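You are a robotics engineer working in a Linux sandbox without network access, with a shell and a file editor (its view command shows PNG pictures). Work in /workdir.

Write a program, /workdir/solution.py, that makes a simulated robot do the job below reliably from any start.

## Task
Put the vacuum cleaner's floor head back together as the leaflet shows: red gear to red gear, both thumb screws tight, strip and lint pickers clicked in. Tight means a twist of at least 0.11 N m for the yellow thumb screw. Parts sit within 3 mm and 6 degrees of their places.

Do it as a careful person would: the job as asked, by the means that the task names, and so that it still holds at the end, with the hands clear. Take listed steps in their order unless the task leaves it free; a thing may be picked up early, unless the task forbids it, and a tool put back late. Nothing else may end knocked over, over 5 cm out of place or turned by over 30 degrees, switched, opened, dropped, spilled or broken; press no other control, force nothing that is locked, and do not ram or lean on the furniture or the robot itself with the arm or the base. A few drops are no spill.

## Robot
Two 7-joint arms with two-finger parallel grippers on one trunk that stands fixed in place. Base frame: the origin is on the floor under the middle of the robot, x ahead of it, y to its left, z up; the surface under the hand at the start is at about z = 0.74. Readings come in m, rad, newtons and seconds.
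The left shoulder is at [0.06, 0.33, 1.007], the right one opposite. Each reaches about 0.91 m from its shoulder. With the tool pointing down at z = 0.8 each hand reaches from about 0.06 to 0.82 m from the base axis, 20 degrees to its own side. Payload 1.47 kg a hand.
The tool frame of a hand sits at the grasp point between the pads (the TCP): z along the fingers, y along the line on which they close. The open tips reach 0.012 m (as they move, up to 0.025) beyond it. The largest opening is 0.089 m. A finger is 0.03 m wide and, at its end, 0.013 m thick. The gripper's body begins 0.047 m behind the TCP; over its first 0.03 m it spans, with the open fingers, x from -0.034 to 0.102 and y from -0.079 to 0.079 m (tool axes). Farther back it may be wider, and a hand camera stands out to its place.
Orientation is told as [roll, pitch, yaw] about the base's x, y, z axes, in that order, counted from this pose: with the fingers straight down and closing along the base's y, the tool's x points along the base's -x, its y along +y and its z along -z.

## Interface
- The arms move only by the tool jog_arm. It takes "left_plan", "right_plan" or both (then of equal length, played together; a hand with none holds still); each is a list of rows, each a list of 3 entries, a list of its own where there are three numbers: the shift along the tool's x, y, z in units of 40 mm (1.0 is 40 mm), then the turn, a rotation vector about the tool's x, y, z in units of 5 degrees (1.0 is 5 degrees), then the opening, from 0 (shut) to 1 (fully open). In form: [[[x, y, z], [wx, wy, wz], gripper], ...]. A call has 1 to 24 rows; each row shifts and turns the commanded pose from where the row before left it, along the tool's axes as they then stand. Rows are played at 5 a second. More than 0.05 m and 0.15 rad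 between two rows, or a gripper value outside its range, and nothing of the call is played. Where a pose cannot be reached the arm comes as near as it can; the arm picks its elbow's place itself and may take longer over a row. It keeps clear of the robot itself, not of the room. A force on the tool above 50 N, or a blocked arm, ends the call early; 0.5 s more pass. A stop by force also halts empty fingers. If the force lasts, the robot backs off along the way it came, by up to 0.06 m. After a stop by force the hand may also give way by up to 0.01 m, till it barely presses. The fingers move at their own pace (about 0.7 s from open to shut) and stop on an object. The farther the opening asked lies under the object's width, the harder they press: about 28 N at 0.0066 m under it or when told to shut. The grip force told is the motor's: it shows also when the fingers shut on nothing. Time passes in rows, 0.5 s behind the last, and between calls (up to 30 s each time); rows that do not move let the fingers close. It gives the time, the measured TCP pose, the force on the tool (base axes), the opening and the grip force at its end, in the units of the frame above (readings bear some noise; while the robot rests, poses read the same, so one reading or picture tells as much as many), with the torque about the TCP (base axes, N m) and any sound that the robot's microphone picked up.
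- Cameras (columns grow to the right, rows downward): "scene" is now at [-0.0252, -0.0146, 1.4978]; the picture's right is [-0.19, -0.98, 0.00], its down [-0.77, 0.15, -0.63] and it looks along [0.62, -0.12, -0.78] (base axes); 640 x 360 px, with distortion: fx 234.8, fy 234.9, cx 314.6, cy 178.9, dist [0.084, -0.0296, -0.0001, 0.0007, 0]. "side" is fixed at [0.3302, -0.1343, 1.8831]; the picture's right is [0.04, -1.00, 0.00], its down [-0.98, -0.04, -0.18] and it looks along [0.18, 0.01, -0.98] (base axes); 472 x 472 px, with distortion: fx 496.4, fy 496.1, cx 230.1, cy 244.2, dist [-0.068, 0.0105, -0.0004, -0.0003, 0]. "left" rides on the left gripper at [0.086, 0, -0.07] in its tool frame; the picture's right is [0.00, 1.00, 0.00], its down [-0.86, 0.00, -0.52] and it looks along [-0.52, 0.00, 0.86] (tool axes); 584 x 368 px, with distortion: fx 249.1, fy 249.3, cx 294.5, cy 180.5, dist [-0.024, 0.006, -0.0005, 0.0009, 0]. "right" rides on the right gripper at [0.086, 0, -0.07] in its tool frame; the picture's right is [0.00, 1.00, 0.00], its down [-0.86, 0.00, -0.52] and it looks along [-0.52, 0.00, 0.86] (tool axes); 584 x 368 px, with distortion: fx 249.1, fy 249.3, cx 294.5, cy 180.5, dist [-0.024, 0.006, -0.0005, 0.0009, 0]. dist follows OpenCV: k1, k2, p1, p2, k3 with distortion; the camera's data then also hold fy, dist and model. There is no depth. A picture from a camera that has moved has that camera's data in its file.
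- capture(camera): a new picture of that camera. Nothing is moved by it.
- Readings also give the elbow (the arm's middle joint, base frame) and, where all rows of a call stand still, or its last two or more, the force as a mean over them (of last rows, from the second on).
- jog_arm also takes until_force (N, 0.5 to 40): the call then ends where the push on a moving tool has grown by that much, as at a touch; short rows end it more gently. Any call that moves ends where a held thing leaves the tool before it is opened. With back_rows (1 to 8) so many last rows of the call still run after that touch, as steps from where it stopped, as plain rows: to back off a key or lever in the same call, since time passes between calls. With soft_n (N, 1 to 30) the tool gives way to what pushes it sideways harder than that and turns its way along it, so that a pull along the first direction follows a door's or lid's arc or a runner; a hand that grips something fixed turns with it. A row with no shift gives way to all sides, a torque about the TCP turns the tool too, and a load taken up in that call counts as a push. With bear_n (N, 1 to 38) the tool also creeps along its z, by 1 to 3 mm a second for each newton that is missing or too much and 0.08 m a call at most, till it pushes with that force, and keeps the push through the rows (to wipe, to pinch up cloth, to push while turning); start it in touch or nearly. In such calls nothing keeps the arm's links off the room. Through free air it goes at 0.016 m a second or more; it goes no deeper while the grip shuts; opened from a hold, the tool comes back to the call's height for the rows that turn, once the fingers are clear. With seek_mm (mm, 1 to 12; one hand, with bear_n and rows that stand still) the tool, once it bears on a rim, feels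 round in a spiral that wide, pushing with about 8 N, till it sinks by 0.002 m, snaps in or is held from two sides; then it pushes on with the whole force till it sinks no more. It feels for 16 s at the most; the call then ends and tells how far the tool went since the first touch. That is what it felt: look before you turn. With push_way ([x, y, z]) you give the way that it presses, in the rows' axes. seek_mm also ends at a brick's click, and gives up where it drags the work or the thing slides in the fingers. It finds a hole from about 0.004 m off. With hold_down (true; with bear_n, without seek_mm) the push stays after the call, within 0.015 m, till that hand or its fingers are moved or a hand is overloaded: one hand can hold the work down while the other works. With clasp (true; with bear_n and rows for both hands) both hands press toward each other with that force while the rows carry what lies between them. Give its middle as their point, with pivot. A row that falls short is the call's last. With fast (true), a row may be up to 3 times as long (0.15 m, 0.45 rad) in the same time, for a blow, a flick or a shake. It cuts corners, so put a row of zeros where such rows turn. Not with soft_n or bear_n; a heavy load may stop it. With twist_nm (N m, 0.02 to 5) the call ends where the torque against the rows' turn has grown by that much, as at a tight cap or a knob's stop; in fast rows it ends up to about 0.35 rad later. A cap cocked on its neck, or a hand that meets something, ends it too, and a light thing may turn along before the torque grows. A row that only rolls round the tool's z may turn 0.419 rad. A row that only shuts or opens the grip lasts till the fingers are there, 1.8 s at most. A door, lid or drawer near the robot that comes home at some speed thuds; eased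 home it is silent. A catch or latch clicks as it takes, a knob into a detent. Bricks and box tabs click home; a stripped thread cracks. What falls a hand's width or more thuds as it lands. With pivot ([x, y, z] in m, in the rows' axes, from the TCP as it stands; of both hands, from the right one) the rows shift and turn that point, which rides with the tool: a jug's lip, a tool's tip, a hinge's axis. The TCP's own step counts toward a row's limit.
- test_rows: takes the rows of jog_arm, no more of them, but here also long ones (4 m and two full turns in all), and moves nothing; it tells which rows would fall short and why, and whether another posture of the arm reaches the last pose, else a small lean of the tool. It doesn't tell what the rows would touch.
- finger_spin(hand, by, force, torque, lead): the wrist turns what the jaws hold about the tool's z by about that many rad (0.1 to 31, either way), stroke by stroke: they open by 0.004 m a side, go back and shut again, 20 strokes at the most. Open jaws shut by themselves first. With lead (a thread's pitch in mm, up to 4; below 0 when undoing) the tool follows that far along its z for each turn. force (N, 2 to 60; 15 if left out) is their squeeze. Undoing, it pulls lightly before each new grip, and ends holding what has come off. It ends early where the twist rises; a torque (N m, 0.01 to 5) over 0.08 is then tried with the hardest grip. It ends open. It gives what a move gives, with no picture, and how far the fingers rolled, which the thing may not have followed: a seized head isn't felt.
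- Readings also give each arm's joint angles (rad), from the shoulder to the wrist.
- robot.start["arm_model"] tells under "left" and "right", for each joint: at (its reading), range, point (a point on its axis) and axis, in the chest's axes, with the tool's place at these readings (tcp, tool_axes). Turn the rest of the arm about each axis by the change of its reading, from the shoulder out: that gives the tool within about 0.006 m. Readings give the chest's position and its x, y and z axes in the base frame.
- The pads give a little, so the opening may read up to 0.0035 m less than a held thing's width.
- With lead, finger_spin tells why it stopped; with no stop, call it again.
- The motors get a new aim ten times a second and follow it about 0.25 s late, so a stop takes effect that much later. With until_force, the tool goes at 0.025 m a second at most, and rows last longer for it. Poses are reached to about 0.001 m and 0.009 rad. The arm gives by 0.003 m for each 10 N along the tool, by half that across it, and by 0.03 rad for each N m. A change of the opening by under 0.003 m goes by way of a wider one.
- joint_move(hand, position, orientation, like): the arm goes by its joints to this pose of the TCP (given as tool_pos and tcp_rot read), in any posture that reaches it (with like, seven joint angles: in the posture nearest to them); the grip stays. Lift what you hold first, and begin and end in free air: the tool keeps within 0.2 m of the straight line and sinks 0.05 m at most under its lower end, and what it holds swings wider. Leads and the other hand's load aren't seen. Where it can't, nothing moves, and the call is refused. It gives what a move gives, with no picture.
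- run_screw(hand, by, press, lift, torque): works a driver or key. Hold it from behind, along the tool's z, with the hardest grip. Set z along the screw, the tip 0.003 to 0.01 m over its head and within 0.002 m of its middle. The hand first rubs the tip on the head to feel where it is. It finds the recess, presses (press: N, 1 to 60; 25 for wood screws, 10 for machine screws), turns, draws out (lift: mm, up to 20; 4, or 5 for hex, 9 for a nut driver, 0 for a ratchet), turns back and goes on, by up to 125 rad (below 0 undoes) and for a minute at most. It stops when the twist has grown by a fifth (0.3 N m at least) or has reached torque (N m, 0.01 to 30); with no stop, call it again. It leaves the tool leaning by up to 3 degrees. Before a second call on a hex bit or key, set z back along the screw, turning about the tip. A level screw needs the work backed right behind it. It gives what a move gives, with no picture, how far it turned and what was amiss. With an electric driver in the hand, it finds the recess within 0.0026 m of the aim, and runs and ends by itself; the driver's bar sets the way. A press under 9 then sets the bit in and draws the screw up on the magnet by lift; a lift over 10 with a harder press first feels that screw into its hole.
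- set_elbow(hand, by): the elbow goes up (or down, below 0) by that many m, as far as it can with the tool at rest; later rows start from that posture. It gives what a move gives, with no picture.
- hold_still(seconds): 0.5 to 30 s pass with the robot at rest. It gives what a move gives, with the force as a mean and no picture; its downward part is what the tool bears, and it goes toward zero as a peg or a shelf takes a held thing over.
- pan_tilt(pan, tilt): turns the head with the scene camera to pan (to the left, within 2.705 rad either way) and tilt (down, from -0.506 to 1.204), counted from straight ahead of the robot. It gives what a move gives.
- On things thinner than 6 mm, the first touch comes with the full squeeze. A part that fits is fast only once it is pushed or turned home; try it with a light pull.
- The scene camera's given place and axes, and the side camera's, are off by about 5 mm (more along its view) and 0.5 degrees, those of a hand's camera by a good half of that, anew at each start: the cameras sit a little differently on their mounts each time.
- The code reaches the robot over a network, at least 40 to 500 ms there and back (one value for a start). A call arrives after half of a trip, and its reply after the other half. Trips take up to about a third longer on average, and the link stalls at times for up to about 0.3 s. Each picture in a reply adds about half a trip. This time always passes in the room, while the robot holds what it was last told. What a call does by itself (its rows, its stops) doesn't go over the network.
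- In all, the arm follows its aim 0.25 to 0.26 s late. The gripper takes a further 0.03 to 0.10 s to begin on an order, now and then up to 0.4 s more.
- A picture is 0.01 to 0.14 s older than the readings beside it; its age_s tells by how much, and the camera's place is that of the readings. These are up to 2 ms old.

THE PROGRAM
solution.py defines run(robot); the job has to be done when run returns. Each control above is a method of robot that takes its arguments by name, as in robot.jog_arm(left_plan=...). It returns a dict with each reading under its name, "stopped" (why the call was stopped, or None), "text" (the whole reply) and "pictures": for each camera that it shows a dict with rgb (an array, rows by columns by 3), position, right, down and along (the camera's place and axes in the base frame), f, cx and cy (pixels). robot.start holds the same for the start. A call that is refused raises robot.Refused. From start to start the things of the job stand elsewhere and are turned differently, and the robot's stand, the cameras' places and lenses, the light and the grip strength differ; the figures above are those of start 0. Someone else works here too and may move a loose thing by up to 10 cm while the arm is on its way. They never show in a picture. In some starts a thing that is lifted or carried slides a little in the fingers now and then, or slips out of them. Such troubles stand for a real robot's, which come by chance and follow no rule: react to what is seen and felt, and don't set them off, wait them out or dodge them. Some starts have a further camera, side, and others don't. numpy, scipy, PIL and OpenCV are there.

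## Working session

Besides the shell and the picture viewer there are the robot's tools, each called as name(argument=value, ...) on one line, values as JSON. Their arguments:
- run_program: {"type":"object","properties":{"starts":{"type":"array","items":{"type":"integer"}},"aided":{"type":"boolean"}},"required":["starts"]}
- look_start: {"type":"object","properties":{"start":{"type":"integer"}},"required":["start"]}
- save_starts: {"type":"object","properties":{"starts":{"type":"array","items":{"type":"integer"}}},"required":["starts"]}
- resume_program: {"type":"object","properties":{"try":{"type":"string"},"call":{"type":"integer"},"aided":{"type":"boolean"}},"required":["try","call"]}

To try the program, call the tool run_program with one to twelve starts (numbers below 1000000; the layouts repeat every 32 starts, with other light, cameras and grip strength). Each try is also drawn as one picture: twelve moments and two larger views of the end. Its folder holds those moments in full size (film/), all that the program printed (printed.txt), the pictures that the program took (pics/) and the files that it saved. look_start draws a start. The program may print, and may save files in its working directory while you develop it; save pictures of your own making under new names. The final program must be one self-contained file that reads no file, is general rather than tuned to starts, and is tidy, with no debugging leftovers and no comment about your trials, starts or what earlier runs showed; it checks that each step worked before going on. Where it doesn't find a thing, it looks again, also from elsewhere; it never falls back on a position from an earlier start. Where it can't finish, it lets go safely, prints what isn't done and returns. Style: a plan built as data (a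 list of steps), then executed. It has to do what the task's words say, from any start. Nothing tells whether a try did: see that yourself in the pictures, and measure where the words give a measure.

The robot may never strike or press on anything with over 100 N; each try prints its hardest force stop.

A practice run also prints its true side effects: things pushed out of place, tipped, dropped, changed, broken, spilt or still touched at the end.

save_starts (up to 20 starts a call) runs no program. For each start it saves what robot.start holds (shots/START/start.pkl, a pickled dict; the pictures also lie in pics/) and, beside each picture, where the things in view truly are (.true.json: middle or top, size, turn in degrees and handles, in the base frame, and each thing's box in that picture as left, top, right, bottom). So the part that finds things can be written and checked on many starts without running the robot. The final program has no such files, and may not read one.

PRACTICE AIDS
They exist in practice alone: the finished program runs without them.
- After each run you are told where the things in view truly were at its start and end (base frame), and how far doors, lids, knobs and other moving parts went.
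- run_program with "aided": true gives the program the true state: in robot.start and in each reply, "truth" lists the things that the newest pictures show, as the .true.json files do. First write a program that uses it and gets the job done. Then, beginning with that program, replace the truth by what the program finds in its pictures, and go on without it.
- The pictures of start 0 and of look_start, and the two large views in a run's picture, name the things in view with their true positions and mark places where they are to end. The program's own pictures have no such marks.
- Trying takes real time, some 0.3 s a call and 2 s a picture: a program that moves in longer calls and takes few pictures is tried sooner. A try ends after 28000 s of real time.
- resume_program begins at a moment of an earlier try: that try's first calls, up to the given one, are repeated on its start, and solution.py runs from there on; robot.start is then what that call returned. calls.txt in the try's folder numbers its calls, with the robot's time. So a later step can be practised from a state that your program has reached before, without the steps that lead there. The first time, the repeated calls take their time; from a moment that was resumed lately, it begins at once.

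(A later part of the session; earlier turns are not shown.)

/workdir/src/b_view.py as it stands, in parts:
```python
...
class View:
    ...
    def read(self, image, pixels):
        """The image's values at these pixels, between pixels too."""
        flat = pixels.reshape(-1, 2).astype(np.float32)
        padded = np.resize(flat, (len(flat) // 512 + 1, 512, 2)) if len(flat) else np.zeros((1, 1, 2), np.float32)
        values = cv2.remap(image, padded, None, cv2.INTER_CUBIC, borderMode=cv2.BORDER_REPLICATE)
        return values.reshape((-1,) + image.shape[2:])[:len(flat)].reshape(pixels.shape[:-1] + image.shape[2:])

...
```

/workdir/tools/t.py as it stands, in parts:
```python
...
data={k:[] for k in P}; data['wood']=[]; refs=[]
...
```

```bash
cd /workdir && cat src/c_parts.py src/d_arm.py src/e_fit.py
```

```text
# ------------------------------------------------------------------ the things (mm, own frames)

SIDES = (-1, 1)
SOCKET, FORKS, BOSS, POCKET = (117.0, -36.5), (55.0, 41.45), (111.0, 41.45), (21.4, 41.45)
RIM, FLOOR, DECK, CHANNEL = 34.0, 4.5, 10.0, 2.4


def wheel_forks(x, y, z, seat):
    return [solid for s in SIDES for solid in fork((x + s * 8.7, x + s * 13.6), y, 7.9, 3.65, z, seat)]


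def housing_shape():
    solids = [box((-135, 135), (-70.1, 70.1), (0, FLOOR)), *tray((-131.75, 131.75), (-66.85, 66.85), (FLOOR, RIM), 3.25),
              box((-131.75, 89.8), (-2.45, 0.45), (FLOOR, RIM)), rod(0, (-10, 21), 10, (94, 104)),
              box((92, 126), (5, 26), (FLOOR, 28), False), rod(1, (0, 18), 16, (70.1, 130)),
              box((-133, 133), (-74, -70.1), (4, 20), False)]
    for s in SIDES:
        x, y = s * SOCKET[0], SOCKET[1]
        solids += tray((x - 7.4, x + 7.4), (y - 12.4, y + 12.4), (FLOOR, 15.7), 2.95)
        solids += [rod(2, (s * BOSS[0], BOSS[1]), 8.1, (FLOOR, RIM)), ring(2, (s * BOSS[0], BOSS[1]), 3.0, RIM)]
        solids += wheel_forks(s * FORKS[0], FORKS[1], (FLOOR, RIM), 27.2)
    return Shape(solids, 3.0)


def plate_shape():
    z = (7.2, DECK)
    solids = [box((-135, 135), y, z) for y in ((-70.3, -58.4), (-14.6, 19.6), (63.35, 70.3))]
    solids += [box(x, (-58.4, -14.6), z) for x in ((-135, -105.3), (107.3, 135))]
    solids += [box(x, (19.6, 63.35), z) for x in ((-135, -65), (-45.1, 45.1), (65, 135))]
    solids += tray((-100.4, 100.4), (CHANNEL - 2.45, CHANNEL + 2.45), (DECK, 17.7), 3.3)
    for s in SIDES:
        x, y = s * POCKET[0], POCKET[1]
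        solids += tray((x - 17.6, x + 17.6), (y - 6.6, y + 6.6), (DECK, 13), 1.7)
        solids += [ring(2, (s * BOSS[0], BOSS[1]), 3.5, DECK), box((s * 135, s * 138.4), (-24, 24), (0, DECK))]
        solids += [box((s * 86, s * 116), (t * 70.3, t * 73.2), (0, 8.5)) for t in SIDES]
    return Shape(solids, 3.0)


def stand_shape():
    solids = [box((-139.5, 139.5), (-44.5, 44.5), (0, 5))]
    for s in SIDES:
        solids += fork((s * 111, s * 119), 22.2, 9, 4.6, (5, 33), 26)
        solids += [box((s * 62, s * 78), (-29.6 + t * 2.6, -29.6 + t * 5.6), (5, 11.5), False) for t in SIDES]
    return Shape(solids, 3.0)


def holder_shape():
    solids = [box((-69.5, 69.5), (-51.6, 51.6), (0, 4.7))]
    for s in SIDES:
        solids += [rod(2, (s * 35, -33.7), 7.9, (4.7, 21)), ring(2, (s * 35, -33.7), 3.3, 21)]
        solids += wheel_forks(s * 35, 24, (4.7, 31), 25)
    return Shape(solids, 2.5)


HOUSING, PLATE, STAND, HOLDER = housing_shape(), plate_shape(), stand_shape(), holder_shape()
BLOCK = Shape(fork((-6.95, 6.95), 0, 11.9, 4.65, (0.6, 29.6), 19.9), 1.0)
ROLLER = Shape([rod(0, (0, 0), 14.6, (-103.9, 92.5)), rod(0, (0, 0), 14.8, (94, 103.9)),
                rod(0, (0, 0), 4.8, (-108.9, 108.9)), rod(0, (0, 0), 3.9, (-121.8, -108.9)),
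                rod(0, (0, 0), 3.0, (108.9, 121.8))], 2.0)
WHEEL = Shape([rod(0, (0, 0), 19.9, (-5.3, 5.3)), rod(0, (0, 0), 10.9, (-7.05, 7.05)),
               rod(0, (0, 0), 2.9, (-13.2, 13.2))], 1.5)
SCREW = Shape([rod(2, (0, 0), 11.1, (15.1, 24.2)), rod(2, (0, 0), 2.7, (0.5, 15.1))], 1.0)
STRIP = Shape([box((-99.8, 99.8), (-1.9, 1.9), (0, 17.5))], 2.0)
PICKER = Shape([box((-16.7, 16.7), (-5.75, 5.75), (0.6, 13.5))], 1.0)


# ------------------------------------------------------------------ moving an arm

class Trouble(Exception):
    """A step went otherwise than planned."""


TOOL_DOWN = turn(y=180)
CAMERA = shift(86.35, 0, -70.05) @ turn(y=-31.22) @ turn(z=90)
WRIST_BEHIND, WRIST_ASIDE, ARM_LENGTH = 0.247, 0.076, 0.640


def tool_pose(position, yaw=0.0, pitch=0.0, roll=0.0):
    """A tool pose; with no pitch and roll the fingers point down."""
    return pose(position) @ turn(z=yaw) @ turn(x=roll, y=pitch) @ TOOL_DOWN


def yaw_and_lean(T):
    """Splits a tool's orientation into its yaw and a lean about a level axis (degrees)."""
    x, y, z, w = Rotation.from_matrix((T @ TOOL_DOWN)[:3, :3]).as_quat()
    yaw = wrap(np.degrees(2 * np.arctan2(z, w)))
    return yaw, np.degrees(turn_of(turn(z=-yaw) @ T @ TOOL_DOWN))[:2]


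def moved(T, by):
    """The pose shifted in the base frame (m)."""
    return pose(by) @ T


def raised(T, millimetres):
    return moved(T, UP * millimetres * MM)


class Arm:
    """One arm with its gripper and camera."""

    def __init__(self, robot, side):
        self.robot, self.side = robot, side
        self.reply = robot.start
        self.shoulder = (np.array(robot.start['chest position']) + np.array(robot.start['chest axes']).T
                         @ robot.start['arm_model'][side]['point'][0])
        self.aim, self.doubt = self.pose, 1.0
        self.camera_offsets = []
        self.mount = np.eye(4)
        self.asked = min(self.opening, FULL_OPENING)

    # -- readings

    def reading(self, name):
        return self.reply[f'{self.side}_{name}']

    @property
    def pose(self):
        return (pose(self.reading('tool_pos'), Rotation.from_euler('xyz', self.reading('tcp_rot')).as_rotvec())
                @ TOOL_DOWN)

    @property
    def opening(self):
        return self.reading('grip_width') / MM

    @property
    def force(self):
        return np.array(self.reply.get(f'{self.side}_mean force', self.reading('force')))

    def call(self, name, **arguments):
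        self.reply = getattr(self.robot, name)(**arguments)
        return self.reply

    def resync(self):
        """After a call that ended by itself, the aim is known only from the reading."""
        self.aim, self.doubt = self.pose, 1.0

    def look(self):
        """A picture from the hand's camera at rest."""
        self.play([self.aim] * 2)
        picture = self.robot.capture(camera=self.side)['pictures'][self.side]
        view = View(picture, self.mount, np.eye(4), self.opening)
        self.camera_offsets.append((view.told @ inverse(CAMERA))[:3, 3] - self.pose[:3, 3])
        view.told = moved(view.told, -np.median(self.camera_offsets[-15:], axis=0))
        view.tool = view.told @ inverse(CAMERA)
        return view

    # -- reach

    def overreach(self, T):
        """By how much (m) the wrist would be too far from the shoulder."""
        flange = T[:3, 3] - WRIST_BEHIND * T[:3, 2] - self.shoulder
        axial = flange @ T[:3, 2]
        return np.hypot(axial, np.linalg.norm(flange - axial * T[:3, 2]) - WRIST_ASIDE) - ARM_LENGTH

    def drawn_in(self, T):
        """The pose, drawn level toward the shoulder as far as the reach demands."""
        inward = (self.shoulder - T[:3, 3]) * (1, 1, 0)
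        for _ in range(4):
            T = moved(T, inward / np.linalg.norm(inward) * max(self.overreach(T), 0))
        return T

    def _wrist_turn(self, goal):
        """The change of yaw toward the goal that keeps the last joint within its range."""
        here = self.aim
        change = wrap(yaw_and_lean(goal)[0] - yaw_and_lean(here)[0])
        bearings = [np.degrees(np.arctan2(*(T[:3, 3] - self.shoulder)[1::-1])) for T in (here, goal)]
        sense = np.sign(self.robot.start['arm_model'][self.side]['axis'][6]
                        @ np.array(self.robot.start['arm_model'][self.side]['tool_axes'][2]))
        joint = np.degrees(self.reading('joint angles')[6])
        return sorted((change - 360, change, change + 360),
                      key=lambda c: abs(joint - sense * (c - bearings[1] + bearings[0])))[:2]

    # -- rows

    @staticmethod
    def line(start, goal, step=40.0, spin=None):
        """Poses along the straight way, about step (mm) apart; spin is the change of yaw."""
        (yaw, lean), (last_yaw, last_lean) = yaw_and_lean(start), yaw_and_lean(goal)
        spin = wrap(last_yaw - yaw) if spin is None else spin
        count = int(np.ceil(max(gap(start, goal)[0] / step,
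                                np.hypot(spin, np.linalg.norm(last_lean - lean)) / 8.0, 1e-6)))
        return [tool_pose(start[:3, 3] + t * (goal[:3, 3] - start[:3, 3]), yaw + t * spin,
                          *(lean + t * (last_lean - lean))[::-1]) for t in np.arange(1, count + 1) / count]

    def _rows(self, aims):
        steps = [inverse(a) @ b for a, b in zip([self.aim] + aims, aims)]
        return [[(s[:3, 3] / 0.04).tolist(), (np.degrees(turn_of(s)) / 5).tolist(), self.asked / FULL_OPENING]
                for s in steps]

    def play(self, aims, **options):
        """Plays the aims as rows. Returns why it was stopped, or None."""
        for first in range(0, len(aims), 24):
            chunk = aims[first:first + 24]
            moving = gap(self.aim, chunk[-1])[0] > 1.0
            reply = self.call('jog_arm', **{f'{self.side}_plan': self._rows(chunk)}, **options)
            self.aim = chunk[-1]
            distance, angle = gap(self.aim, self.pose)
            if reply['stopped'] or 'bear_n' in options or 'soft_n' in options or distance > 8 or angle > 2:
                self.resync()
            elif moving:
                self._learn_aim(distance)
            if reply['stopped']:
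                return reply['stopped']
        return None

    def _learn_aim(self, distance):
        if distance < 2.5 and np.linalg.norm(self.force) < 2.5:
            gain = self.doubt / (self.doubt + 0.5)
            error = inverse(self.aim) @ self.pose
            self.aim = self.aim @ pose(gain * error[:3, 3], gain * turn_of(error))
            self.doubt = self.doubt * (1 - gain) + 0.01

    def move(self, goal, step=40.0, **options):
        """Goes straight to the goal. Returns why it was stopped, or None."""
        return self.play(self.line(self.aim, goal, step), **options)

    def _falls_short(self, aims):
        aims = aims[::-1][::len(aims) // 24 + 1][::-1]
        return 'would fall short' in self.robot.test_rows(**{f'{self.side}_plan': self._rows(aims)})['text']

    def route(self, goal, height, then=()):
        """Aims that lead over the given height to the goal, or None if the arm cannot follow."""
        up = self.drawn_in(moved(self.aim, UP * max(height - self.aim[2, 3], 0)))
        over = self.drawn_in(moved(goal, UP * max(height - goal[2, 3], 0)))
        for spin in self._wrist_turn(goal):
            if abs(spin) > 350:
                continue
            aims = self.line(self.aim, up) if gap(self.aim, up)[0] > 1 else []
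            aims += [self.drawn_in(T) for T in self.line(up, over, 38.0, spin)]
            aims += self.line(over, goal, 25.0) if gap(over, goal)[0] > 1 else []
            if not self._falls_short(aims + list(then)):
                return aims
        return None

    def travel(self, goal, height, then=()):
        """Goes over the given height to the goal; False, without moving, if it is out of reach."""
        aims = self.route(goal, height, then) if self.overreach(goal) < 0.004 else None
        if aims is None:
            return False
        stopped = self.play(aims)
        if stopped:
            raise Trouble(f'the {self.side} arm was stopped on its way: {stopped}')
        return True

    def settle(self, goal, within=0.3, tries=5):
        """Corrects the tool's place until its reading is level with the goal within so many mm."""
        self.move(goal, 10.0)
        for _ in range(tries):
            error = goal[:3, 3] - self.pose[:3, 3]
            if np.linalg.norm(error[:2]) < within * MM and abs(error[2]) < 2 * within * MM + 0.3 * MM:
                break
            self.play([moved(self.aim, 0.7 * error)])

    def grip(self, opening):
        """Sets the fingers to this opening (mm) and waits for them."""
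        self.asked = float(np.clip(opening, 0, FULL_OPENING))
        self.play([self.aim])
        return self.opening


def viewpoint(target, distance, yaw=0.0, slant=31.2):
    """The tool pose whose camera looks at the target from this far, slanting from the vertical."""
    camera = tool_pose((0, 0, 0), yaw, 31.2 - slant) @ CAMERA
    camera[:3, 3] = target - distance * camera[:3, 2]
    return camera @ inverse(CAMERA)


# ------------------------------------------------------------------ fitting shapes to pictures

Fit = namedtuple('Fit', 'pose score')
COARSE, FINE = (7, 5, 3.5, 2.5, 1.8, 1.3), (2.5, 1.8, 1.4, 1.2)
ON_TABLE = (8, 8, 0, 0, 0, 5)
LOCK_REACH = 24


def nudge(x):
    """The pose of six numbers: millimetres and degrees."""
    return shift(*x[:3]) @ turn(*x[3:6])


def solve_edges(sightings, spread, reaches, start=0.0):
    """Finds the numbers x that lay the edges of sightings(x) on the steps in the pictures.

    sightings(x) lists (view, shape, pose, other things); spread is how far each number may be
    from zero. Returns x and the share of the edges that the pictures bear out.
    """
    spread = np.array(spread, float)
    free, x, score = np.flatnonzero(spread), np.zeros(len(spread)) + start, 0.0
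    for reach in reaches:
        found = []
        for view, shape, where, others in sightings(x):
            points, pixels, normals = view.edges(shape, where, others)
            offset, strength = view.nearest_steps(pixels, normals, reach)
            found.append((points, pixels + offset[:, None] * normals, normals, strength))
        strength = np.concatenate([f[3] for f in found])
        if len(strength) < 12:
            return x, 0.0

        def misfit(numbers):
            return np.concatenate([((view.project(apply(where, points)) - steps) * normals).sum(axis=1)
                                   for (view, _, where, _), (points, steps, normals, _)
                                   in zip(sightings(numbers), found)])

        base = misfit(x)
        slopes = np.array([(misfit(x + 0.01 * np.eye(len(x))[k]) - base) / 0.01 for k in free]).T
        trust, hold = np.clip((strength - 0.015) / 0.08, 0, 1), 1.0 / spread[free] ** 2
        change = np.zeros(len(free))
        for _ in range(8):
            weight = trust / (1 + ((base + slopes @ change) / max(0.3, reach / 5)) ** 2)
            change = np.linalg.solve(slopes.T @ (slopes * weight[:, None]) + np.diag(hold),
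                                     -slopes.T @ (weight * base) - hold * x[free])
        x[free] += change
        score = float(np.mean(np.clip((strength - 0.02) / 0.1, 0, 1) * np.exp(-((base + slopes @ change) / 0.9) ** 2)))
    sightings(x)
    return x, score


def lock_on(views, shape, placed, spread, others):
    """Searches a grid within the spread for the numbers x at which placed(x) suits the pictures best."""
    free = np.argsort(spread)[-3:]
    free = free[np.array(spread)[free] > 0]
    slopes, support = [], []
    for view in views:
        points, pixels, normals = view.edges(shape, placed(np.zeros(6)), others)
        points, pixels, normals = (a[::len(points) // 500 + 1] for a in (points, pixels, normals))
        slopes.append(np.array([((view.project(apply(placed(0.01 * np.eye(6)[k]), points)) - pixels)
                                 * normals).sum(axis=1) / 0.01 for k in free]).T)
        strength = np.clip((view.steps(pixels, normals, LOCK_REACH)[1] - 0.02) / 0.1, 0, 1)
        support.append(grey_dilation(strength, structure=[[-0.6, -0.25, -0.05, 0, -0.05, -0.25, -0.6]]))
    slopes, support = np.vstack(slopes), np.pad(np.vstack(support), ((0, 0), (1, 1)))
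    x = np.zeros(6)
    if len(slopes) >= 12:
        counts = np.clip(np.array(spread)[free] * np.percentile(np.abs(slopes), 90, axis=0) / 1.2, 1, 11).astype(int)
        grid = np.array(list(itertools.product(*(np.linspace(-1, 1, 2 * n + 1) for n in counts))))
        offsets = (grid * np.array(spread)[free] @ slopes.T).astype(np.float32)
        columns = np.clip(2 * offsets + support.shape[1] / 2, 0, support.shape[1] - 1).astype(np.int16)
        merit = support[np.arange(len(slopes)), columns].mean(axis=1) - 0.01 * (grid ** 2).sum(axis=1)
        x[free] = grid[merit.argmax()] * np.array(spread)[free]
    return x


def fit(views, shape, guess, spread=ON_TABLE, others=(), frame=None):
    """Refines a thing's pose; the spread counts in the frame (level, at the thing, if not given)."""
    frame = pose(guess[:3, 3]) if frame is None else frame
    inner = inverse(frame) @ guess

    def placed(x):
        return frame @ nudge(x) @ inner

    start = lock_on(views, shape, placed, spread, others)
    x, score = solve_edges(lambda n: [(view, shape, placed(n), others) for view in views], spread, FINE, start)
    return Fit(placed(x), score)


def fit_mount(views, shape, guess):
    """Finds how a camera sits on its mount from views of one thing. Returns it and the thing's Fit."""
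    def sightings(x):
        for view in views:
            view.mount = nudge(x[6:])
        return [(view, shape, guess @ nudge(x[:6]), ()) for view in views]

    x, score = solve_edges(sightings, (10, 10, 3, 0, 0, 10, 3, 3, 3, 0.5, 0.5, 0.5), (8,) + COARSE)
    return nudge(x[6:]), Fit(guess @ nudge(x[:6]), score)
```

```bash
cd /workdir && cat tools/base.py tools/t.py tools/lay.py tools/pk.py exp/dev.py exp/x.py exp/e6.py exp/e8.py exp/e9.py
```

```text
import glob,pickle,sys,os
sys.path.insert(0,'/workdir/tools')
for _f in sorted(glob.glob('/workdir/src/[a-y]_*.py')): exec(compile(open(_f).read(),_f,'exec'))
def load(f):
    d=pickle.load(open(f,'rb')); v=View(d,d['mount'],np.eye(4),d['opening']); v.told=d['told']; v.tool=v.told@inverse(CAMERA); v.d=d; v.name=os.path.basename(f)[:-4]; return v
def show(T): return f"{np.round(T[:3,3]*1e3,2)} {np.round(np.degrees(turn_of(T)),2)}"
def draw(v,items,sc=3,crop=None):
    im=cv2.resize(v.rgb[...,::-1],None,fx=sc,fy=sc,interpolation=cv2.INTER_CUBIC)
    cols=[(0,255,0),(255,0,255),(0,255,255),(255,255,0),(0,0,255)]
    for k,(s,T) in enumerate(items):
        _,px,_=v.edges(s,T,[it for j,it in enumerate(items) if j!=k])
        for p in px: cv2.circle(im,tuple(np.round(((p+.5)*sc-.5)*4).astype(int)),4,cols[k%5],-1,cv2.LINE_AA,2)
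    if crop: im=im[int(crop[1]*sc):int(crop[3]*sc),int(crop[0]*sc):int(crop[2]*sc)]
    im=im.copy(); cv2.putText(im,v.name,(4,14),0,0.5,(0,255,255),1)
    return im
def mont(ims,cols,out='/workdir/view/a.png'):
    h=max(i.shape[0] for i in ims); w=max(i.shape[1] for i in ims)
    ims=[np.pad(i,((0,h-i.shape[0]),(0,w-i.shape[1]),(0,0))) for i in ims]
    while len(ims)%cols: ims.append(ims[0]*0)
    cv2.imwrite(out,np.vstack([np.hstack(ims[i:i+cols]) for i in range(0,len(ims),cols)]))
import lay as _lay
NAMES={'brush roller':'roller','grey wheel':'wheel','leaflet':'leaflet','red lint picker':'picker','roller stand':'stand','rubber strip':'strip','sole plate':'plate','vacuum head housing':'housing','wheel holder':'holder','white bearing block':'block','yellow thumb screw':'screw'}
def truth_poses(ths):
    out={}
    for t in ths:
        n=NAMES.get(t['name']); c=t['centre']
        if n is None: continue
        z={'roller':c[2],'wheel':c[2]}.get(n,t['foot_top_z'][0])
        T=pose((c[0],c[1],z))@turn(z=t['yaw'])
        if n=='housing': T=T@shift(y=-28.5)
        if n=='leaflet': T=T@shift(y=-96.5)
        if not any(gap(T,o)[0]<3 for o in out.get(n,[])): out.setdefault(n,[]).append(T)
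    return out
def survey_views(s,run='013'):
    V=[load(f) for f in sorted(glob.glob(f'/workdir/runs/{run}_start{s}/[RL]?.pkl'))]
    return V,truth_poses(_lay.things(s%32)+[t for v in V for t in (v.d['truth'] or [])])
def start_views(s):
    d=pickle.load(open(f'/workdir/shots/{s}/start.pkl','rb')); V=[]
    for h in('right','left'):
        v=View(d['pictures'][h],None,np.eye(4),89); v.tool=v.told@inverse(CAMERA); v.name=h[0].upper()+'s'; v.d={'side':h}; V.append(v)
    return V,truth_poses(_lay.things(s))
exec(open('/workdir/tools/base.py').read())
import matplotlib; matplotlib.use('Agg'); import matplotlib.pyplot as plt
P={'housing':[(0,-36,4.5),(60,-30,4.5),(0,25,4.5),(-80,20,4.5),(0,-1,34)],'plate':[(120,-30,10),(-120,-30,10),(90,40,10),(-90,50,10),(0,14,10)],'stand':[(0,-8,5),(125,-20,5),(-125,-20,5)],'holder':[(0,0,5),(0,-40,5),(0,35,5)],
'block':[(0,8.3,29.6),(0,-8.3,29.6),(0,0,15)],'screw':[(0,0,24)],'picker':[(0,0,12)],'wheel':[(0,0,14)],'strip':[(0,0,12)],'roller':[(0,0,0),(50,0,0),(-50,0,0)],'leaflet':[(-190,8,11),(190,8,11),(30,10,14)]}
data={k:[] for k in P}; data['wood']=[]; refs=[]
rng=np.random.default_rng(0)
for V,T in [survey_views(s) for s in range(12)]+[start_views(s) for s in range(32)]:
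  for v in V:
    g=np.c_[rng.uniform(.45,.8,2000),rng.uniform(-.65,.3,2000),np.full(2000,.74)]; g=g[v.clear(g)]
    w=v.read(v.tones,v.project(g)); ref=np.median(w,0)
    for _ in range(4): ref=np.median(w[np.abs(w-ref)[:,1]<0.12],0) 
    refs.append(ref)
    oth=[(globals()[k.upper()],t) for k in T if k!='leaflet' for t in T[k]]
    g=g[:150]; g=g[v.clear(g,oth)]; g=g[g[:,0]<T['roller'][0][0,3]]
    data['wood']+=list(v.read(v.tones,v.project(g))-ref)
    for k in P:
        for t in T.get(k,[]):
            p=apply(t,np.array(P[k])*MM); p=p[v.clear(p,[o for o in oth if o[1] is not t])]
            data[k]+=list(v.read(v.tones,v.project(p))-ref)
refs=np.array(refs); print(np.percentile(refs,[0,5,50,95,100],axis=0).round(2))
fig,ax=plt.subplots(2,2,figsize=(18,12))
for k in ['wood']+list(P):
    d=np.array(data[k]); print(k,len(d),np.percentile(d,[3,50,97],axis=0).T.round(2).tolist())
    c={'wood':'tan','housing':'b','plate':'gray','stand':'lime','holder':'g','block':'c','screw':'gold','picker':'r','wheel':'m','strip':'k','roller':'brown','leaflet':'orange'}[k]
    for a in ax[:,0]: a.plot(d[:,1],d[:,2],'.',ms=3,color=c,label=k)
    for a in ax[:,1]: a.plot(d[:,1],d[:,0],'.',ms=3,color=c)
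ax[1,0].axis([-.6,.3,-.1,.1]); ax[1,1].axis([-.6,.3,-1,.7]); ax[0,0].legend(); plt.tight_layout(); plt.savefig('view/a.png',dpi=85)
import json,glob,sys,pickle
def things(s):
    th={}
    for f in glob.glob(f'shots/{s}/pics/*.true.json'):
        for t in json.load(open(f))['things']:
            th[(t['name'],tuple(t['centre']))]=t
    return [th[k] for k in sorted(th)]
if __name__=='__main__':
  ab={'brush roller':'R','grey wheel':'W','leaflet':'L','red lint picker':'P','roller stand':'St','rubber strip':'Sr','sole plate':'So','vacuum head housing':'H','wheel holder':'Wh','white bearing block':'B','yellow thumb screw':'Y'}
  for s in range(32):
    out=[]
    for t in things(s):
        a=ab.get(t['name'],t['name'])
        if a in('W','Sr'): 
            if a=='W' and t['tilt']==11: continue
            if a=='Sr' and t['tilt']==0 and t['centre'][2]==0.754: continue
        c=t['centre']
        e=''
        if t['tilt'] not in (0,) and not(a=='R' and t['tilt']==7): e=f"!t{t['tilt']}"
        if a in 'PBY' and t['foot_top_z'][0]>0.741: e+=f"!z{t['foot_top_z'][0]}"
        out.append(f"{a}({c[0]*1000:.0f},{c[1]*1000:.0f}"+(f",{t['yaw']:.0f}" if a not in 'Y' else '')+f"){e}")
    print(s,'side' if glob.glob(f'shots/{s}/pics/*side.png') else 'NOSIDE',' '.join(out))
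# pk.py out cols scale crop|- files.pkl
import sys,pickle,cv2,numpy as np
out,cols,sc,crop=sys.argv[1],int(sys.argv[2]),float(sys.argv[3]),sys.argv[4]
ims=[]
for f in sys.argv[5:]:
    im=np.asarray(pickle.load(open(f,'rb'))['rgb'])[...,::-1]
    if crop!='-':
        x0,y0,x1,y1=map(int,crop.split(',')); im=im[y0:y1,x0:x1]
    im=cv2.resize(im,None,fx=sc,fy=sc,interpolation=cv2.INTER_CUBIC)
    cv2.putText(im,f.split('/')[-1][:-4],(4,14),0,0.5,(0,255,255),1); ims.append(im)
h=max(i.shape[0] for i in ims); w=max(i.shape[1] for i in ims)
ims=[np.pad(i,((0,h-i.shape[0]),(0,w-i.shape[1]),(0,0))) for i in ims]
while len(ims)%cols: ims.append(ims[0]*0)
cv2.imwrite(out,np.vstack([np.hstack(ims[i:i+cols]) for i in range(0,len(ims),cols)]))

import pickle
_look=Arm.look
_N=[0]; _LAST=[None]
class Spy:
    def __init__(s,r): s.__dict__['r']=r
    def __getattr__(s,k): return getattr(s.r,k)
    def capture(s,**k):
        _LAST[0]=s.r.capture(**k); return _LAST[0]
_init=Arm.__init__
def _dev_init(self,robot,*a,**k): _init(self,Spy(robot),*a,**k)
Arm.__init__=_dev_init
def _dev_look(self,name=None):
    v=_look(self); _N[0]+=1
    d=dict(_LAST[0]['pictures'][self.side]); d['read']={k:x for k,x in self.reply.items() if k not in('pictures','arm_model','truth')}; d['truth']=_LAST[0].get('truth'); d['mount']=self.mount; d['told']=v.told; d['opening']=self.opening; d['side']=self.side
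    v.name=name or f'v{_N[0]:03d}'
    pickle.dump(d,open(v.name+'.pkl','wb'))
    return v
Arm.look=_dev_look
def TR(robot,n):
    return [t for t in robot.start['truth'] if t['name']==n]
def st(a,tag=''):
    r=a.reply; y,l=yaw_and_lean(a.pose)
    print(tag,'t',r['t'],np.round(a.pose[:3,3]*1e3,1),'yaw %.1f'%y,np.round(l,1),'F',np.round(a.force,1),'T',a.reading('wrist_torque'),'w %.1f'%a.opening,a.reading('finger_force'),[l for l in r['text'].split('\n') if not l.startswith(('t:','left_','right_','chest','head pan','left joints','right joints'))] or '')

def tp(t,dz=0): return pose([t['centre'][0],t['centre'][1],0.74+dz*MM])@turn(z=t['yaw'])
def show(T): return f"{np.round(T[:3,3]*1e3,2)} {np.round(np.degrees(turn_of(T)),2)}"
def calib(a,H):
    c=apply(H,np.array([0,0,.025])); s=-1 if a.side=='right' else 1; V=[]
    for y,sl,d in [(30,5,.2),(120,45,.2),(240,25,.2)]:
        assert a.travel(viewpoint(c,d,s*y,sl),0.84); V.append(a.look())
    a.mount,f=fit_mount(V,HOUSING,H); print('mount',show(a.mount),'H',show(f.pose),f.score); return f.pose
def grasp_at(T,top,depth,width,yaw,at=(0,0)):
    return T@shift(*at,top-depth+tip_reach(width))@turn(z=yaw)@TOOL_DOWN
def inhand(a,v,shape,rel,others=(),spread=(3,.5,2,.5,2,.5)):
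    v.hand=hand_shape(a.opening+4)
    f=fit([v],shape,v.tool@rel,spread,others,v.tool@shift(z=20))
    r=inverse(v.tool)@f.pose; d=inverse(shift(z=20))@r@inverse(rel)@shift(z=20)
    print('  inhand change',show(d),'score %.2f'%f.score); return r
def pick(a,shape,T,top,depth,width,yaws,name,spread=ON_TABLE,pre=16,others=(),squeeze=None,at=(0,0),turned=False,hs=(3,.5,2,.5,2,.5)):
    T0=T
    for yaw in yaws:
        if turned: T=T0@turn(z=yaw); yaw=0
        g=grasp_at(T,top,depth,width,yaw,at); a.asked=width+pre
        if a.travel(raised(g,depth+20),0.85): break
    else: raise Trouble('reach')
    v=a.look(name+'_pre'); f=fit([v],shape,T,spread,others=others); print(name,'found',show(f.pose),'%.2f'%f.score); T=f.pose
    g=grasp_at(T,top,depth,width,yaw,at); a.settle(raised(g,depth+3),0.5); a.move(g,4,until_force=5); a.settle(g,0.4); st(a,' down')
    a.grip(0 if squeeze is None else width-squeeze); st(a,' shut'); rel=inverse(a.pose)@T
    a.move(raised(g,30),10); st(a,' up')
    return inhand(a,a.look(name+'_held'),shape,rel,spread=hs),yaw
def over(a,shape,rel,H,seat,clear,name,base=HOUSING,others=(),hs=(3,.5,2,.5,2,.5)):
    if not a.travel(raised(H@seat@inverse(rel),clear+6),0.87): return None
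    v=a.look(name+'_over'); rel=inhand(a,v,shape,rel,spread=hs)
    f=fit([v],base,H,(5,5,0,0,0,3),[(shape,v.tool@rel)]+list(others)); print('  H',show(f.pose),'%.2f'%f.score); H=f.pose
    g=H@seat@inverse(rel); a.settle(raised(g,clear),0.25); return g,H,rel
def err(a,g,tag): st(a,tag+' err '+str(np.round((a.pose[:3,3]-g[:3,3])*1e3,1))+' %.2f'%gap(a.pose,g)[1])
def leave(a,w,name):
    a.grip(w); a.move(raised(a.pose,45),10); return a.look(name+'_after')
def run(robot):
    L,R=Arm(robot,'left'),Arm(robot,'right')
    L.travel(tool_pose((0.3,0.45,0.95),20),0.9)
    H=calib(R,tp(TR(robot,'vacuum head housing')[0])@shift(y=-28.5))
    a=R
    for k,t in enumerate(TR(robot,'white bearing block')):
        rel,yaw=pick(a,BLOCK,tp(t),29.6,9,24,sorted((0,180),key=lambda y:abs(wrap(t['yaw']+y+90))),f'B{k}',at=(-3,0),turned=True)
        s=(1,-1)[k]
        seat=shift(s*SOCKET[0],SOCKET[1],FLOOR)@turn(z=(0 if s>0 else 180))
        g,H,rel=over(a,BLOCK,rel,H,seat,15,f'B{k}'); err(a,g,' hover')
        a.move(raised(g,-2),2,until_force=5); err(a,g,' pushed')
        v=leave(a,29,f'B{k}'); f=fit([v],BLOCK,H@seat,(2,2,2,2,2,2),[(HOUSING,H)]); print('  placed',show(inverse(H@seat)@f.pose),f.score)
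    t=TR(robot,'brush roller')[0]
    rel,yaw=pick(a,ROLLER,tp(t,30),15,20,30,(0,),'R',(8,8,1,0,0,3),pre=12,at=(-42,0))
    seat=shift(0,SOCKET[1],28.5)
    g,H,rel=over(a,ROLLER,rel,H,seat,13,'R'); err(a,g,' hover')
    a.move(raised(g,-2),2,until_force=5); err(a,g,' pushed')
    v=leave(a,33,'R'); f=fit([v],ROLLER,H@seat,(2,2,2,0,2,2),[(HOUSING,H)]); print('  placed',show(inverse(H@seat)@f.pose),f.score)
    for k,t in enumerate(TR(robot,'grey wheel')):
        rel,yaw=pick(a,WHEEL,tp(t,28),20,11,14,(90,),f'W{k}',(8,8,0,0,0,3),pre=12,hs=(3,.5,2,.5,0,.5))
        seat=shift((1,-1)[k]*FORKS[0],FORKS[1],30.2)
        g,H,rel=over(a,WHEEL,rel,H,seat,27,f'W{k}',hs=(3,.5,2,.5,0,.5)); err(a,g,' hover')
        a.move(raised(g,-2),2,until_force=5); err(a,g,' pushed')
        v=leave(a,22,f'W{k}'); f=fit([v],WHEEL,H@seat,(2,2,2,0,2,2),[(HOUSING,H)]); print('  placed',show(inverse(H@seat)@f.pose),f.score)
    t=TR(robot,'sole plate')[0]
    rel,yaw=pick(a,PLATE,tp(t),17.7,6.7,11.5,(0,),'S',(8,8,0,0,0,3),pre=12,at=(-45,CHANNEL))
    seat=shift(z=27)
    g,H,rel=over(a,PLATE,rel,H,seat,22,'S'); err(a,g,' hover')
    a.move(raised(g,-2),2,until_force=8); err(a,g,' pushed')
    v=leave(a,22,'S'); f=fit([v],PLATE,H@seat,(3,3,3,2,2,2)); print('  placed',show(inverse(H@seat)@f.pose),f.score)
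    print('H',H.tolist(),'mount',a.mount.tolist())
    P=H@seat
    for k,t in enumerate(TR(robot,'yellow thumb screw')[:1]):
        rel,yaw=pick(a,SCREW,tp(dict(t,yaw=-90)),24.5,8,22,(0,),f'Y{k}',(8,8,0,0,0,0),pre=14,hs=(3,.5,2,0,0,0))
        seat=shift((1,-1)[k]*BOSS[0],BOSS[1],DECK-15)
        g,P,rel=over(a,SCREW,rel,P,seat,19,f'Y{k}',PLATE,hs=(3,.5,2,0,0,0)); err(a,g,' hover')
        a.move(raised(g,-2),2,until_force=5); err(a,g,' pushed')
        a.look('Y_in')
        for i in range(2):
            r=a.call('finger_spin',hand='right',by=6.3,force=15,torque=0.14,lead=1.0); a.resync(); print(r['text']); err(a,g,' spun')
            v=a.look(f'Y_spun{i}'); f=fit([v],SCREW,P@seat,(1,1,10,0,0,0)); print('  placed',show(inverse(P@seat)@f.pose),f.score)
def extra(r): return [l for l in r['text'].split('\n') if not l.startswith(('left_','right_','chest','head pan'))]
def run(robot):
    L,R=Arm(robot,'left'),Arm(robot,'right')
    L.travel(tool_pose((0.3,0.45,0.95),20),0.9)
    H=calib(R,tp(TR(robot,'vacuum head housing')[0])@shift(y=-28.5))
    a=R
    t=TR(robot,'sole plate')[0]
    rel,yaw=pick(a,PLATE,tp(t),17.7,6.7,11.5,(0,),'S',(8,8,0,0,0,3),pre=12,at=(-45,CHANNEL))
    seat=shift(z=27)
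    g,H,rel=over(a,PLATE,rel,H,seat,22,'S'); err(a,g,' hover')
    a.move(raised(g,-2),2,until_force=8); err(a,g,' pushed')
    v=leave(a,22,'S'); f=fit([v],PLATE,H@seat,(3,3,3,2,2,2)); print('  placed',show(inverse(H@seat)@f.pose),f.score)
    P=H@seat
    near=lambda n: sorted(TR(robot,n),key=lambda t:np.hypot(t['centre'][0]-.06,t['centre'][1]+.33))
    for k,t in enumerate(near('yellow thumb screw')[:1]):
        rel,yaw=pick(a,SCREW,tp(dict(t,yaw=-90)),24.5,8,22,(0,),f'Y{k}',(8,8,0,0,0,0),pre=14,hs=(3,.5,2,0,0,0))
        seat=shift((1,-1)[k]*BOSS[0],BOSS[1],DECK-15)
        g,P,rel=over(a,SCREW,rel,P,seat,19,f'Y{k}',PLATE,hs=(3,.5,2,0,0,0)); err(a,g,' hover')
        a.move(raised(g,-2),2,until_force=5); err(a,g,' pushed')
        v=a.look('Y_in'); f=fit([v],SCREW,P@seat,(2,2,10,0,0,0)); print('  placed',show(inverse(P@seat)@f.pose),f.score)
        a.grip(30); 
        v=a.look('Y_free'); f=fit([v],SCREW,P@seat,(2,2,10,0,0,0)); print('  placed',show(inverse(P@seat)@f.pose),f.score)
        a.settle(raised(g,(inverse(P@seat)@f.pose)[2,3]/MM+0.5),.3)
        for i in range(5):
            r=a.call('finger_spin',hand='right',by=12.6,force=15,torque=0.14,lead=1.0); a.resync(); print(extra(r)); err(a,g,' spun')
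            a.asked=32
            v=a.look(f'Y_spun{i}'); f=fit([v],SCREW,P@seat,(2,2,10,0,0,0)); print('  placed',show(inverse(P@seat)@f.pose),f.score)
            if r['fingers rolled']<12: break
    a.move(raised(a.pose,45),10)
    t=TR(robot,'rubber strip')[0]
    rel,yaw=pick(a,STRIP,tp(t,5),17.8,8,4,(0,),'T',(8,8,1,0,0,3),pre=12,at=(-25,0))
    seat=shift(0,CHANNEL,DECK)
    g,P,rel=over(a,STRIP,rel,P,seat,12,'T',PLATE); err(a,g,' hover')
    a.move(raised(g,-2),2,until_force=4); err(a,g,' pushed'); a.look('T_in')
    for F in (6,12,18):
        a.play([a.aim]*5,bear_n=F); err(a,g,f' bear {F}')
    a.move(raised(a.pose,3),2); err(a,g,' eased')
    v=leave(a,10,'T'); f=fit([v],STRIP,P@seat,(3,2,5,0,2,1),[(PLATE,P)]); print('  placed',show(inverse(P@seat)@f.pose),f.score)
    for k,t in enumerate(near('red lint picker')[:1]):
        rel,yaw=pick(a,PICKER,tp(t),13.7,7,12,sorted((0,180),key=lambda y:abs(wrap(t['yaw']+y+90))),f'P{k}',turned=True)
        s=(1,-1)[k]
        seat=shift(s*POCKET[0],POCKET[1],DECK)@turn(z=(0 if s<0 else 180))
        g,P,rel=over(a,PICKER,rel,P,seat,8,f'P{k}',PLATE); err(a,g,' hover')
        a.move(raised(g,-2),2,until_force=4); err(a,g,' pushed'); a.look(f'P{k}_in')
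        for F in (6,12,18):
            a.play([a.aim]*5,bear_n=F); err(a,g,f' bear {F}')
        a.move(raised(a.pose,3),2); err(a,g,' eased')
        v=leave(a,18,f'P{k}'); f=fit([v],PICKER,P@seat,(2,2,4,2,2,2),[(PLATE,P)]); print('  placed',show(inverse(P@seat)@f.pose),f.score)
def run(robot):
    L,R=Arm(robot,'left'),Arm(robot,'right')
    L.travel(tool_pose((0.3,0.42,1.0),0),0.98)
    for k,(x,y,d,sl) in enumerate([(0.52,-0.12,0.38,12),(0.72,-0.15,0.40,35),(0.56,-0.50,0.38,12)]):
        print(R.travel(viewpoint(np.array([x,y,.74]),d,0,sl),0.98)); R.look(f'R{k}')
    for k,(x,y,d,sl) in enumerate([(0.52,0.28,0.30,15),(0.70,0.10,0.30,25),(0.42,0.06,0.30,10)]):
        print(L.travel(viewpoint(np.array([x,y,.74]),d,0,sl),0.93)); L.look(f'L{k}')
```

View /workdir/start0/pics/000_scene.png

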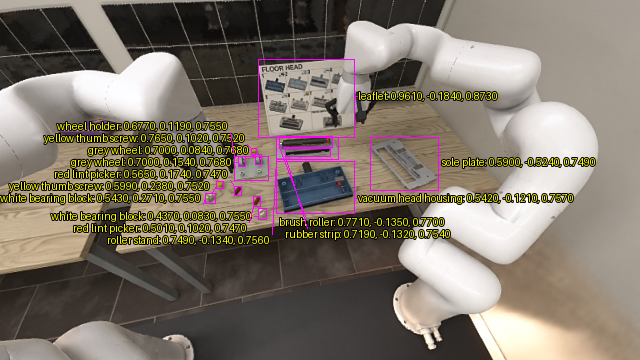

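```bash
cd /workdir && python3 - <<'E'
s=open('tools/t.py').read()
s=s.replace("import matplotlib; matplotlib.use('Agg'); import matplotlib.pyplot as plt\n","")
s=s[:s.index("fig,ax")]
s+='''
im=np.full((900,1600,3),255,np.uint8)
C={'wood':(140,180,210),'housing':(255,0,0),'plate':(128,128,128),'stand':(0,255,0),'holder':(0,128,0),'block':(255,255,0),'screw':(0,215,255),'picker':(0,0,255),'wheel':(255,0,255),'strip':(0,0,0),'roller':(40,40,140),'leaflet':(0,128,255)}
for i,k in enumerate(['wood']+list(P)):
    d=np.array(data[k]); print(k,len(d),np.percentile(d,[3,50,97],axis=0).T.round(2).tolist())
    cv2.putText(im,k,(5,20+18*i),0,.6,C[k],2)
    for b,w,g in d:
        cv2.circle(im,(int(450+w*260),int(450-g*700)),1,C[k],-1)
        cv2.circle(im,(int(1250+w*260),int(250-b*260)),1,C[k],-1)
for w in np.arange(-1.5,1.6,.5):
    for o in(450,1250): cv2.putText(im,'|%.1f'%w,(int(o+w*260),890),0,.4,(0,0,0),1)
cv2.imwrite('view/a.png',im)
'''
open('tools/t.py','w').write(s)
E
python3 tools/t.py; python3 tools/pk.py view/b.png 3 1 - runs/013_start0/[RL]?.pkl runs/013_start6/[RL]?.pkl
```

```text
[[4.65 0.19 0.02]
 [4.71 0.22 0.04]
 [4.9  0.33 0.05]
 [5.12 0.45 0.07]
 [5.17 0.48 0.08]]
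wood 10018 [[-0.4, 0.01, 0.23], [-0.09, -0.0, 0.06], [-0.01, 0.0, 0.01]]
housing 494 [[-0.82, -0.43, -0.09], [-0.75, -0.69, -0.56], [-0.05, -0.03, -0.02]]
plate 281 [[-0.42, -0.03, 0.18], [-0.29, -0.26, -0.23], [-0.05, -0.04, -0.03]]
stand 233 [[-0.43, 0.04, 0.25], [-0.26, -0.24, -0.2], [-0.0, 0.01, 0.02]]
holder 269 [[-0.14, 0.12, 0.31], [-0.26, -0.25, -0.23], [-0.0, 0.01, 0.02]]
block 524 [[-0.28, 0.18, 0.43], [-0.21, -0.16, -0.01], [-0.03, -0.02, -0.0]]
screw 179 [[-0.37, -0.14, 0.06], [0.67, 1.11, 1.29], [0.23, 0.42, 0.51]]
picker 186 [[-0.89, -0.69, -0.33], [0.26, 0.59, 0.67], [-0.47, -0.44, -0.17]]
wheel 184 [[-0.33, 0.06, 0.18], [-0.3, -0.28, -0.23], [-0.05, -0.04, -0.03]]
strip 97 [[-1.56, -1.32, -0.31], [-0.28, -0.25, -0.19], [-0.06, -0.02, 0.01]]
roller 250 [[-1.13, -0.83, -0.45], [-0.29, -0.24, 0.05], [-0.06, -0.04, 0.02]]
leaflet 82 [[-0.14, 0.17, 0.34], [-0.19, -0.16, -0.13], [-0.03, -0.03, -0.02]]
```

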